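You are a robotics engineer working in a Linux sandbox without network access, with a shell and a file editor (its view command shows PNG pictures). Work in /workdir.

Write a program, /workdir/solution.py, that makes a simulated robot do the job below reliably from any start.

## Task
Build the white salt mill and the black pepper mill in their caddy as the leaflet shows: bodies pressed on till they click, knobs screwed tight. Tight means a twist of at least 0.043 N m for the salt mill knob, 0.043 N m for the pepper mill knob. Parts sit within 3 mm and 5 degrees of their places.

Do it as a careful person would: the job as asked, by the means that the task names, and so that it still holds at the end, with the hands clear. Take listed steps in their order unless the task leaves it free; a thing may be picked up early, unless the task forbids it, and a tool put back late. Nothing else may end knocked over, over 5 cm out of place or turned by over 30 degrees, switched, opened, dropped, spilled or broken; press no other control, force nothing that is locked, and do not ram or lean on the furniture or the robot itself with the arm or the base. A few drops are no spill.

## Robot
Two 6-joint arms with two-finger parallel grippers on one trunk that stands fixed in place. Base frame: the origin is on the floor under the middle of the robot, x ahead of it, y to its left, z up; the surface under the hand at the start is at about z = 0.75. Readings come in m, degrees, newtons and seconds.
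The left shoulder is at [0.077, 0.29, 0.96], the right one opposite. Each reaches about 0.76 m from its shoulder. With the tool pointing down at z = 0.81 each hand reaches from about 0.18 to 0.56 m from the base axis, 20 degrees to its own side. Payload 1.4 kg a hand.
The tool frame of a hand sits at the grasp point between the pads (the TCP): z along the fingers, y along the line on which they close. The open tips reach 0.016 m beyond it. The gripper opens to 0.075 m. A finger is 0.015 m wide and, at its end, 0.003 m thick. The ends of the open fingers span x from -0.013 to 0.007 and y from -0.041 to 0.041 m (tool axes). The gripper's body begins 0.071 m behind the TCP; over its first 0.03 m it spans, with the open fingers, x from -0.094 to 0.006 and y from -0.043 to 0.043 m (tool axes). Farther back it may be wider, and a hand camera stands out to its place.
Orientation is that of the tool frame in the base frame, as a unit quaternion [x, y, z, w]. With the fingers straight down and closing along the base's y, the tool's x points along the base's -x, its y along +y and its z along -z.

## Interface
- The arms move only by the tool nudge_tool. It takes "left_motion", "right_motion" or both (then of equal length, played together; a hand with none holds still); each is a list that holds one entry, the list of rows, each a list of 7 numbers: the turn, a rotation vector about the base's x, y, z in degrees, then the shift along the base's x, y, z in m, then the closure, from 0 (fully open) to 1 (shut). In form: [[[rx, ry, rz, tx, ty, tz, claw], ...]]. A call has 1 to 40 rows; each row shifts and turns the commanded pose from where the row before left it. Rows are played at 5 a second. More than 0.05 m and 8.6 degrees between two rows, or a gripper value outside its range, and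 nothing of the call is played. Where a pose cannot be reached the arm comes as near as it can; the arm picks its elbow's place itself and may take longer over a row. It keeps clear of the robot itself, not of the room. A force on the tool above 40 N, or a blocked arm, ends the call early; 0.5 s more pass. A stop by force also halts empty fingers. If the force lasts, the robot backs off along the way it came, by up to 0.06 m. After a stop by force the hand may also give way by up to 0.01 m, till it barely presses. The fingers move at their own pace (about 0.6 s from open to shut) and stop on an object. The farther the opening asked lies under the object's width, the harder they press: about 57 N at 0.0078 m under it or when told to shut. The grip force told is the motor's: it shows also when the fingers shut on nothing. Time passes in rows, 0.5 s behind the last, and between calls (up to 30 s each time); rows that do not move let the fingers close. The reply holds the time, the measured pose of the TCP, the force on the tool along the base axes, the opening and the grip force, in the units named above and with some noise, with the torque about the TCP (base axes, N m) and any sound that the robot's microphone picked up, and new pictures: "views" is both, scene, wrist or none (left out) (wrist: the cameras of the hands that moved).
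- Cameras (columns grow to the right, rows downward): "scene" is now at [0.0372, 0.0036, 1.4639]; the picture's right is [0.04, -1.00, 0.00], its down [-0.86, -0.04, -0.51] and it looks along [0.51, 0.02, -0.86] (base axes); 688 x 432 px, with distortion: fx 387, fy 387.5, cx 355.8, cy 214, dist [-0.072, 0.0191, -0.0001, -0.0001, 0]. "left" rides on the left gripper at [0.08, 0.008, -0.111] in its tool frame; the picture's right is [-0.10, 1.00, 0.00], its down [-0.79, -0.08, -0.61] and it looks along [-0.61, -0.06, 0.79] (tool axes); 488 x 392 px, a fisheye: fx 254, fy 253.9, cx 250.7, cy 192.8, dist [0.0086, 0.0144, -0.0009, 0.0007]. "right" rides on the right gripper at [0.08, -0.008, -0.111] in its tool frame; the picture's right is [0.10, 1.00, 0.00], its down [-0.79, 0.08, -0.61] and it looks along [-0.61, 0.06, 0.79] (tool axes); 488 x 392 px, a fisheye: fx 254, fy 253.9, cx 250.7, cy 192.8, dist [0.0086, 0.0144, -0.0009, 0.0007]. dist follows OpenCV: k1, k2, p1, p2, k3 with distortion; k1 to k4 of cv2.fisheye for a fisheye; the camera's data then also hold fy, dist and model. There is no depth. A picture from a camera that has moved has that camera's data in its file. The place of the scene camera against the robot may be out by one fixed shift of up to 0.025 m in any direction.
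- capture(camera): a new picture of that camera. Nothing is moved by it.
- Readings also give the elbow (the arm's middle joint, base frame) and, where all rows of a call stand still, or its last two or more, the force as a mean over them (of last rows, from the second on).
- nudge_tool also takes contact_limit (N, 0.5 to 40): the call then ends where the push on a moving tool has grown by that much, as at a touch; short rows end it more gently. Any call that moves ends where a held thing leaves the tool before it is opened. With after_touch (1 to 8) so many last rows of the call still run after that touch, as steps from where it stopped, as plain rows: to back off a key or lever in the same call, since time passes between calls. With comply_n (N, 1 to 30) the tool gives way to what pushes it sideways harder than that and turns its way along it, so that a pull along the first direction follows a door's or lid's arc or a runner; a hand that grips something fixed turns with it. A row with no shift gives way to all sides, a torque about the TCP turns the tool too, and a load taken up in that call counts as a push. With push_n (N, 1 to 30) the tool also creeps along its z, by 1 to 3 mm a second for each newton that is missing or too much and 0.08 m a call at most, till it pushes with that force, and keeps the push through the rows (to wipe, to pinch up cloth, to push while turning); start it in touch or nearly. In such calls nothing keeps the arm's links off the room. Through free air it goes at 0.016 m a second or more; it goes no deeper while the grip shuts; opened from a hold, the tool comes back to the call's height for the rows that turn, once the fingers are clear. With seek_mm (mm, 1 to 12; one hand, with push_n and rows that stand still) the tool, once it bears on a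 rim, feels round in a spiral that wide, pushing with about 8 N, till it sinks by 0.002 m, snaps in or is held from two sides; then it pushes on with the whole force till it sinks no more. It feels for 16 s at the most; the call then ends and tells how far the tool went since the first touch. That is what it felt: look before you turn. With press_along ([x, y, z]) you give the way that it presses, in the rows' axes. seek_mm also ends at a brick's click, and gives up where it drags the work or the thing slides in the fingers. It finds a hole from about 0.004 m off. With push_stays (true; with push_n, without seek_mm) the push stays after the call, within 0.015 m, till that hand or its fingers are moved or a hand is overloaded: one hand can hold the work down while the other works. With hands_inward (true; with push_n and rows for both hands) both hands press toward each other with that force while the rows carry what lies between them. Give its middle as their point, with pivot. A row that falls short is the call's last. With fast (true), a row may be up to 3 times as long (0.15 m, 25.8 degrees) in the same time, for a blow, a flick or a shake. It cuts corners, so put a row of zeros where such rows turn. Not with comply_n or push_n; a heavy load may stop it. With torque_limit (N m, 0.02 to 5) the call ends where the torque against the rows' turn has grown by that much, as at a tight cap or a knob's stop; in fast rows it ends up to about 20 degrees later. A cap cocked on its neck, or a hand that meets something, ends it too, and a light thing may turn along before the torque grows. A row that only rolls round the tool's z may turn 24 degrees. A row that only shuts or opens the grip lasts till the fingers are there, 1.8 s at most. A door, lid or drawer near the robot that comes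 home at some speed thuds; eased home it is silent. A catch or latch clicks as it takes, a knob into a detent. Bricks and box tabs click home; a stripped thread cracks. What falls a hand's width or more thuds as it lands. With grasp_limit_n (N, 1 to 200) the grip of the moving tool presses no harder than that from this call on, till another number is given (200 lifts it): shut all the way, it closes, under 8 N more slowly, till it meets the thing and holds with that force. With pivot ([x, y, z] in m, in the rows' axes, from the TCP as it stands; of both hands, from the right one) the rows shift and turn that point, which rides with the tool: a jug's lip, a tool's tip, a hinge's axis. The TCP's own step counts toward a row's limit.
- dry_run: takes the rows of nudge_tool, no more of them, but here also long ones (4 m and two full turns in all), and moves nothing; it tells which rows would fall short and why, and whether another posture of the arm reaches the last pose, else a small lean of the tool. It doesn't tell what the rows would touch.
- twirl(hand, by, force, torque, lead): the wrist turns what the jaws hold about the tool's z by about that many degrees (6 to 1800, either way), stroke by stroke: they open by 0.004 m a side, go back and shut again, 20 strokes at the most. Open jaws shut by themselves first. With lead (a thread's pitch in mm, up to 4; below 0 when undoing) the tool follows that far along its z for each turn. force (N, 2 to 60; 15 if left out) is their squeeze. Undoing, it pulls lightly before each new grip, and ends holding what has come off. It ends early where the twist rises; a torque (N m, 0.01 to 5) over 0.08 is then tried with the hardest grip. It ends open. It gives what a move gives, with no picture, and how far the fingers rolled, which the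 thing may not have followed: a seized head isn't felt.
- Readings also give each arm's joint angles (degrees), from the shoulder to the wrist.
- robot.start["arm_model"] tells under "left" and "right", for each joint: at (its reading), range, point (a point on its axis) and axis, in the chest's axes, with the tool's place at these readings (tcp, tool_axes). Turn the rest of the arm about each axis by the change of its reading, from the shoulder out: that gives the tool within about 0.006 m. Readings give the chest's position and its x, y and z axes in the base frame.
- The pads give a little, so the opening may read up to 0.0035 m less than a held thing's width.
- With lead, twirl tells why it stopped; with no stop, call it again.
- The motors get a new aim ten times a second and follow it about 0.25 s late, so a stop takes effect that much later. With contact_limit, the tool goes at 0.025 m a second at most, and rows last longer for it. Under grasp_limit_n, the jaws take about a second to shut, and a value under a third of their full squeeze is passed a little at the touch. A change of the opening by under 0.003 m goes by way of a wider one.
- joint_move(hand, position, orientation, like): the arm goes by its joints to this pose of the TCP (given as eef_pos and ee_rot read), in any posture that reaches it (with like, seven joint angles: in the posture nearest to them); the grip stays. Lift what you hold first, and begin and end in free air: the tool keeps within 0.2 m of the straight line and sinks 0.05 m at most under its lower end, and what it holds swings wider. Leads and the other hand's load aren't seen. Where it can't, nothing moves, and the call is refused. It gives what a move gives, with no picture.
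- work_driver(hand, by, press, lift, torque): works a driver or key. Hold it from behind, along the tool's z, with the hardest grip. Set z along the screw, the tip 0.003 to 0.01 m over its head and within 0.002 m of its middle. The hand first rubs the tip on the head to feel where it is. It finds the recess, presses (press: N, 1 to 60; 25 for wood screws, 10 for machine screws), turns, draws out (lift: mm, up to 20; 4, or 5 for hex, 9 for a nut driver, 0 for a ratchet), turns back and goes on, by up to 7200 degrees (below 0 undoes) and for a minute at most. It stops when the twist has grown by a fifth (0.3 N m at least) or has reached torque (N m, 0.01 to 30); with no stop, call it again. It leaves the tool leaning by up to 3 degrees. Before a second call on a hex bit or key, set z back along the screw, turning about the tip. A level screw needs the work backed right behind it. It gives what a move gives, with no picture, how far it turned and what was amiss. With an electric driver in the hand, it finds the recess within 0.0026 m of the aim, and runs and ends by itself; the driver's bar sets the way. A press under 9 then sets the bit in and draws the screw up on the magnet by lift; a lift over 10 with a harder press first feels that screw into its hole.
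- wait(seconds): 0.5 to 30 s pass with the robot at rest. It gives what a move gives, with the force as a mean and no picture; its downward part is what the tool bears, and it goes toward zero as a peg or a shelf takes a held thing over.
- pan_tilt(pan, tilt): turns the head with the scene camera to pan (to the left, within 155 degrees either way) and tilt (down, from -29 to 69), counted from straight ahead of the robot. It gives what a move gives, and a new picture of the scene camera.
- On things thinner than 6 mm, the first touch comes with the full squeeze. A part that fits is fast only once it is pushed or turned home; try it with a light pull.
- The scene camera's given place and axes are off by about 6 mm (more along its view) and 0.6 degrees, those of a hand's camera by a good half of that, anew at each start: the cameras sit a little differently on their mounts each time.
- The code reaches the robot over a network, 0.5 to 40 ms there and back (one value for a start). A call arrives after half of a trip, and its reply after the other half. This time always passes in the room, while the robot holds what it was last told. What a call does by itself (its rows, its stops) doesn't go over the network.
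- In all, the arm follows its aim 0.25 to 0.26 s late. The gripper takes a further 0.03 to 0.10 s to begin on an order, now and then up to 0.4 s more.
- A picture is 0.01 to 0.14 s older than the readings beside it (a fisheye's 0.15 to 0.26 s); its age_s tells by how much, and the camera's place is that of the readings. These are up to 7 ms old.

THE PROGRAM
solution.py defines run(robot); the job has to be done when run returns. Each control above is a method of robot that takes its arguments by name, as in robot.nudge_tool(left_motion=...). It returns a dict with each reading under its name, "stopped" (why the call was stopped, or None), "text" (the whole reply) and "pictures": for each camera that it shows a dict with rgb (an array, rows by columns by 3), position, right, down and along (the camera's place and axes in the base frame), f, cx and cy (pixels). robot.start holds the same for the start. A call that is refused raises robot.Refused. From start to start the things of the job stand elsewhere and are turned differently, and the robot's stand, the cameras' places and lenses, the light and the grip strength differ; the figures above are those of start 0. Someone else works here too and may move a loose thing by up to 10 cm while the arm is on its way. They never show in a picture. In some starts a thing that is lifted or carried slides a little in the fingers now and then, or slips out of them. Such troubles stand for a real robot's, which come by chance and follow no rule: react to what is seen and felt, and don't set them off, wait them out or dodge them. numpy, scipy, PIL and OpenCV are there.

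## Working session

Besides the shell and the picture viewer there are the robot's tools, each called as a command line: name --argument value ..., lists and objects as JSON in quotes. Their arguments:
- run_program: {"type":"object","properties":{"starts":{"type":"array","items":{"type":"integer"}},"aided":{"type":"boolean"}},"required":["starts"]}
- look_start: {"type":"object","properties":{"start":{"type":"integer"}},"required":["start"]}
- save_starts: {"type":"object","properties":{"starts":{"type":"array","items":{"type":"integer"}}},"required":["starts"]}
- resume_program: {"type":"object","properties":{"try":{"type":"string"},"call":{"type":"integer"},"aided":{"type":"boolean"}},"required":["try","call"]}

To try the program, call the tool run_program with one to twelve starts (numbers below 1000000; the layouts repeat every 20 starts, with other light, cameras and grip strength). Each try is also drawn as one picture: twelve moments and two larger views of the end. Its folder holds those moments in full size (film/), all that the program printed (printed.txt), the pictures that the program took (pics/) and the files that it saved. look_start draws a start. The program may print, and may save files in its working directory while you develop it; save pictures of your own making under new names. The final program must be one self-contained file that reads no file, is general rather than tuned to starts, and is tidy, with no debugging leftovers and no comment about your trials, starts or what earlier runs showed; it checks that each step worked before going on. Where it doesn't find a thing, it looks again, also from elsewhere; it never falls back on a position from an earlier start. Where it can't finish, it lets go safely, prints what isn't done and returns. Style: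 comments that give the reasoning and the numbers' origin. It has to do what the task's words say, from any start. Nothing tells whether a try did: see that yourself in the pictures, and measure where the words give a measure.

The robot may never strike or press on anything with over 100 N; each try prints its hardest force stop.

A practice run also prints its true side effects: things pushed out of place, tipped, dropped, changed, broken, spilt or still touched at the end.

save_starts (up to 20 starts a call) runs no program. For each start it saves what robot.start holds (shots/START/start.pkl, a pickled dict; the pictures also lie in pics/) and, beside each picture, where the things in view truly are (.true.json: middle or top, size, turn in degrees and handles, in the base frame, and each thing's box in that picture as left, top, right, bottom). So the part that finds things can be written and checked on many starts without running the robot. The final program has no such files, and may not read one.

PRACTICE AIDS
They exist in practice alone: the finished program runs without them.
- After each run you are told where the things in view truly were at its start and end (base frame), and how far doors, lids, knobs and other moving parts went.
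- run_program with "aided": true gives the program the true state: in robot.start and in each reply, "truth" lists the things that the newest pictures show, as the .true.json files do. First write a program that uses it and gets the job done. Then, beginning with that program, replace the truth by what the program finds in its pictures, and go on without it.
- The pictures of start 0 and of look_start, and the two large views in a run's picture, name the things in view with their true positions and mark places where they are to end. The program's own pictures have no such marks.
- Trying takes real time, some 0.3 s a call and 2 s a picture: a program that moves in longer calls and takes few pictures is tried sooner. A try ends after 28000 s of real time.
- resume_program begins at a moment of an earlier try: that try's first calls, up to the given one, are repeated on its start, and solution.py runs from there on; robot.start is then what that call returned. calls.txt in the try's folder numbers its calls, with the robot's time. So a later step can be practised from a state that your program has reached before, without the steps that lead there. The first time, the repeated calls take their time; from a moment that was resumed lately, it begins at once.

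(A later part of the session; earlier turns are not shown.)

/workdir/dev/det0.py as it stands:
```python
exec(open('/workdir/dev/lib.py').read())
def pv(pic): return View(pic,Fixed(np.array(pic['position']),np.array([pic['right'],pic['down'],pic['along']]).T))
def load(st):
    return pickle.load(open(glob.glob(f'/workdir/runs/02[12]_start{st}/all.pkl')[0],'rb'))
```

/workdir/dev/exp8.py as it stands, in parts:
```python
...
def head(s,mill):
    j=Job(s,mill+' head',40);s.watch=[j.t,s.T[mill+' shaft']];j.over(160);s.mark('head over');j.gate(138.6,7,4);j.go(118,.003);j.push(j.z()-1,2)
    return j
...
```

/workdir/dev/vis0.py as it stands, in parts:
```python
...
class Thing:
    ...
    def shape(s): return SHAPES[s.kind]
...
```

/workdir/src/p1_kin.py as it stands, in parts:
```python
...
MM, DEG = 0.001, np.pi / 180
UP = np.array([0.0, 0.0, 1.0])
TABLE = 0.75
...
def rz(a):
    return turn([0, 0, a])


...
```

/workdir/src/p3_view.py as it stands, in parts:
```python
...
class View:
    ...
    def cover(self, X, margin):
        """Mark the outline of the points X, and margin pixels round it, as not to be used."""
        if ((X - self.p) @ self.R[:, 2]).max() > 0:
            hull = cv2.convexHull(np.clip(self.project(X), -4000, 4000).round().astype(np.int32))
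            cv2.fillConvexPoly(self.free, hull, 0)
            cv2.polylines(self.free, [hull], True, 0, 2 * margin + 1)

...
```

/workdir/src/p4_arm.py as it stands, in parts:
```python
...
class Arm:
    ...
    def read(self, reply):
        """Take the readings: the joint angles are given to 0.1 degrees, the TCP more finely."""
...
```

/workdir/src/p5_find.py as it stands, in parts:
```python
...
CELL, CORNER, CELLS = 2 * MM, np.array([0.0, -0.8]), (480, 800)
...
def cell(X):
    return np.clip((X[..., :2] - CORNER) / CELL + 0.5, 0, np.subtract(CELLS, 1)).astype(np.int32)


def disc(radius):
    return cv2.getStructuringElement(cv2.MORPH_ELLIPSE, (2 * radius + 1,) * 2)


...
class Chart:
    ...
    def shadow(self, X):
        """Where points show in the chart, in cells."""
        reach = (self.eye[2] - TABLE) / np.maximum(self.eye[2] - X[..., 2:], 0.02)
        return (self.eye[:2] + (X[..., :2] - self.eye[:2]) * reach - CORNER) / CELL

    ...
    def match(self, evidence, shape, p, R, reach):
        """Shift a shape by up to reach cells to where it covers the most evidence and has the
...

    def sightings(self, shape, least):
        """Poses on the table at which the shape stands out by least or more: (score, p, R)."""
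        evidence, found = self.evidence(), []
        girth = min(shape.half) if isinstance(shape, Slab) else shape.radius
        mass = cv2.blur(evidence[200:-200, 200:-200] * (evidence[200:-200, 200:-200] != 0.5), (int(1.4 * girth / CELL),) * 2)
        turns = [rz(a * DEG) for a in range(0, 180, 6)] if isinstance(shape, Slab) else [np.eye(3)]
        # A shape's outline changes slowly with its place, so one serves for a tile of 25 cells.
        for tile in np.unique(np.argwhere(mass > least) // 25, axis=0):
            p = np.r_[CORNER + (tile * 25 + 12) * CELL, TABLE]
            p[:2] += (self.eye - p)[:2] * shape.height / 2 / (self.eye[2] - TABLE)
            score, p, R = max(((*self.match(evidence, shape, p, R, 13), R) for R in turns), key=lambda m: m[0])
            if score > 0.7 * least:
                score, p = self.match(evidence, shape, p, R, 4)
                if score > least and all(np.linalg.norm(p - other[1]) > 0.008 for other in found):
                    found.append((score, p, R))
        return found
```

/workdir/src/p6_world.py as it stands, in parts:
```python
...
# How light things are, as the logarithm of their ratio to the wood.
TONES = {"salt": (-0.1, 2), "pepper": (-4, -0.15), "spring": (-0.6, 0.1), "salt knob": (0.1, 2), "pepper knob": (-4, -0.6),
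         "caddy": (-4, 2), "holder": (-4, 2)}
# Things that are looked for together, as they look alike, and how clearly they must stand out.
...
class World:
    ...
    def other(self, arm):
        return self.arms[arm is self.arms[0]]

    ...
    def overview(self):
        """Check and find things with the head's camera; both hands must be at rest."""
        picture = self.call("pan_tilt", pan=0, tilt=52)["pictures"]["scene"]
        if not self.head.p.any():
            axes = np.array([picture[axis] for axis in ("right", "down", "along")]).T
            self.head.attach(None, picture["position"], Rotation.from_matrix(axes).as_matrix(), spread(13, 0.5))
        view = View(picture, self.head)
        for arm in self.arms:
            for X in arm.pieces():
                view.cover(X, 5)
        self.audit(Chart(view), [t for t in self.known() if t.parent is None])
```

View /workdir/tmp/a.png

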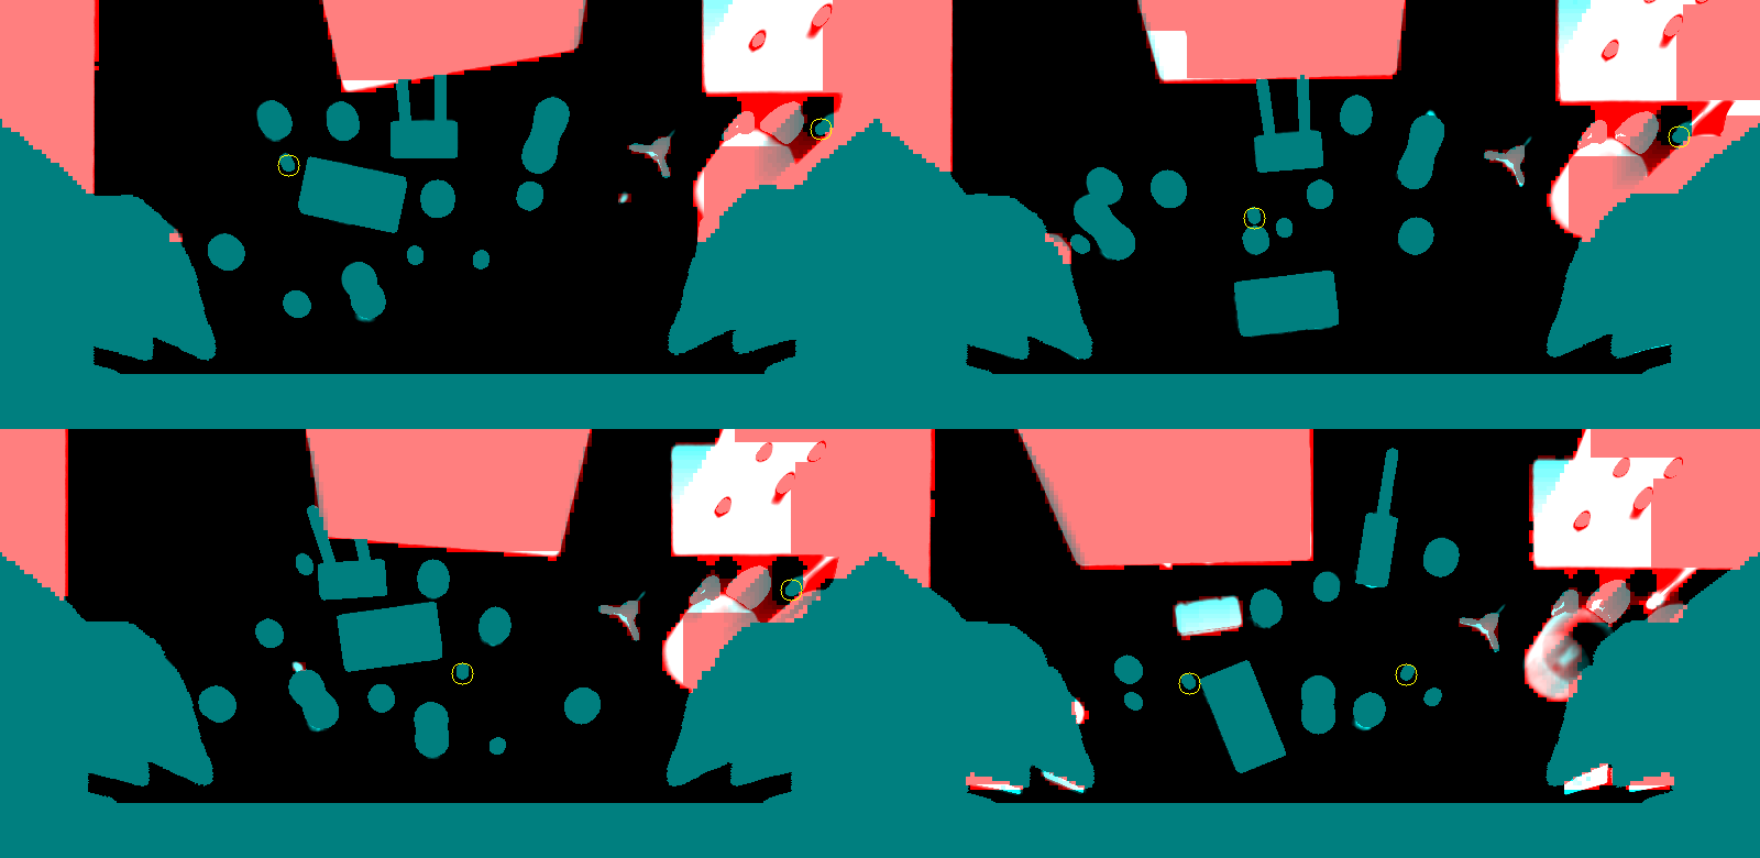

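```bash
cd /workdir && export OMP_NUM_THREADS=1 && python3 - <<'E'
p='/workdir/src/p5_find.py';s=open(p).read()
a=s.index("    def sightings(")
s=s[:a]+'''    def sightings(self, shape, least):
        """Poses on the table at which the shape stands out by least or more: (score, p, R)."""
        evidence, found = self.evidence(), []
        shown = (evidence * (evidence != 0.5))[200:-200, 200:-200]
        girth = min(shape.half) if isinstance(shape, Slab) else shape.radius
        if girth < 0.012:
            # A small part is a spot of its own, under 30 mm across, and not the end of something.
            _, spots, sizes, _ = cv2.connectedComponentsWithStats(cv2.dilate(np.uint8(shown > 0.25), disc(1)))
            shown = shown * (sizes[spots, 4] * CELL ** 2 < (4.6 * girth) ** 2 + 0.0003)
        mass = cv2.blur(shown, (int(1.4 * girth / CELL),) * 2)
        turns = [rz(a * DEG) for a in range(0, 180, 6)] if isinstance(shape, Slab) else [np.eye(3)]
        # A shape's outline changes slowly with its place, so one serves for a tile of 25 cells.
        for tile in np.unique(np.argwhere(mass > least) // 25, axis=0):
            p = np.r_[CORNER + (tile * 25 + 12) * CELL, TABLE]
            p[:2] += (self.eye - p)[:2] * shape.height / 2 / (self.eye[2] - TABLE)
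            score, p, R = max(((*self.match(evidence, shape, p, R, 13), R) for R in turns), key=lambda m: m[0])
            if score > 0.7 * least:
                found.append(max(((*self.match(evidence, shape, p, spin @ R, 5), spin @ R)
                                  for spin in turns[:2] + turns[-1:]), key=lambda m: m[0]))
        found.sort(key=lambda m: -m[0])
        return [(score, p, R) for k, (score, p, R) in enumerate(found)
                if score > least and mass[tuple(cell(self.shadow(p + UP * shape.height / 2) * CELL + CORNER))] > 0.2
                and all(np.linalg.norm(p - other[1]) > girth for other in found[:k])]
'''
s=s.replace("under 30 mm across, and not","not much larger than itself, and not")
open(p,'w').write(s)
p='/workdir/src/p6_world.py';s=open(p).read()
s=s.replace('"spring": (-0.6, 0.1)','"spring": (-0.6, 0.2)').replace('"caddy": (-4, 2), "holder": (-4, 2)','"caddy": (-0.9, 0.6), "holder": (-0.75, 0.15)')
s=s.replace('''        if not self.head.p.any():
''','''        first = not self.head.p.any()
        if first:
''').replace("view.cover(X, 5)","view.cover(X, 15 if first else 4)")
open(p,'w').write(s)
E
(python3 dev/det.py $(seq 100 109) > tmp/o1 2>&1 & python3 dev/det.py $(seq 110 119) > tmp/o2 2>&1; wait); cat tmp/o1 tmp/o2 | cut -c1-200
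```

```text
100 scene med [12.2 -4.9] rms 1.3  12s
    end med [6.3 0.7] rms 0.9  26s
101 scene med [5.9 5.3] rms 1.3 pepper foot:None 11s
    9 right n 14 mean 0.86 new {'pepper foot'} lost set() 
    end med [ 0.1 -1.9] rms 0.9  26s
102 scene med [ 2.1 -1.5] rms 4.8  14s
    end med [-7.5  0.3] rms 1.5 pepper spring:[ 4.  -0.3  0. ] 28s
103 scene med [-4.6  3. ] rms 1.1  11s
    end med [ 2.9 -1.9] rms 0.9  24s
104 scene med [ 14.  -13.7] rms 1.2  11s
    end med [15.3 -4.6] rms 0.8  26s
105 scene med [14.9 13.6] rms 2.1  12s
    end med [8.4 3.3] rms 1.0  26s
106 scene med [-2.6  8.1] rms 2.9 pepper ring:None 12s
    4 left n 15 mean 0.76 new {'pepper ring'} lost set() 
    end med [-6.2  4.2] rms 1.0  26s
107 scene med [ 9.6 22.1] rms 3.6 salt knob:None 10s
    5 left n 13 mean 0.85 new {'salt knob'} lost set() 
    end med [-1.2  0.3] rms 1.6  23s
108 scene med [-6.6  7. ] rms 2.1  10s
    end med [9.1 3.6] rms 1.6  22s
109 scene med [ 6.  13.9] rms 1.9  10s
    end med [-1.3  1.4] rms 0.7  21s
110 scene med [6.2 6.9] rms 2.6 pepper head:None 13s
    9 right n 14 mean 0.85 new {'pepper head'} lost set() 
    end med [-1.9  3.4] rms 1.0  27s
111 scene med [5.4 2.5] rms 1.6  11s
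    end med [ 0.3 -2.8] rms 1.1  26s
112 scene med [ 3.7 -5. ] rms 1.8 salt ring:None 11s
    5 left n 12 mean 0.87 new {'salt ring'} lost set() 
    end med [-6.4 -4.4] rms 1.8 salt foot:[ 4.5 -0.6  0. ] salt ring:[4.7 2.1 0. ] 25s
113 scene med [5.4 9.5] rms 1.4 pepper spring:None 10s
    5 left n 12 mean 0.87 new {'pepper spring'} lost set() 
    end med [2.6 3.3] rms 0.9  24s
114 scene med [ 20.9 -19.5] rms 2.3 salt knob:None 10s
    15 left n 11 mean 0.80 new {'salt knob'} lost set() 
    end med [ 6.4 -5.4] rms 1.2  24s
115 scene med [-8.   0.5] rms 1.2 pepper spring:None 12s
    5 left n 11 mean 0.86 new {'pepper spring'} lost set() 
    end med [-6.7  1.2] rms 0.9  26s
116 scene med [-3.5  9.8] rms 1.0  9s
    end med [4.3 5.8] rms 1.3  22s
117 scene med [-22.2  -5.5] rms 1.4 salt foot:None 13s
    5 left n 12 mean 0.83 new {'salt foot'} lost set() 
    end med [ 7.1 -0.6] rms 0.8  25s
118 scene med [-4.6 -3.3] rms 1.9 pepper body:None 9s
    4 left n 14 mean 0.85 new {'pepper body'} lost set() 
    end med [0.9 0.4] rms 0.8  22s
119 scene med [15.  -3.5] rms 4.0  10s
    end med [ 5.1 -0.5] rms 1.2  24s
```

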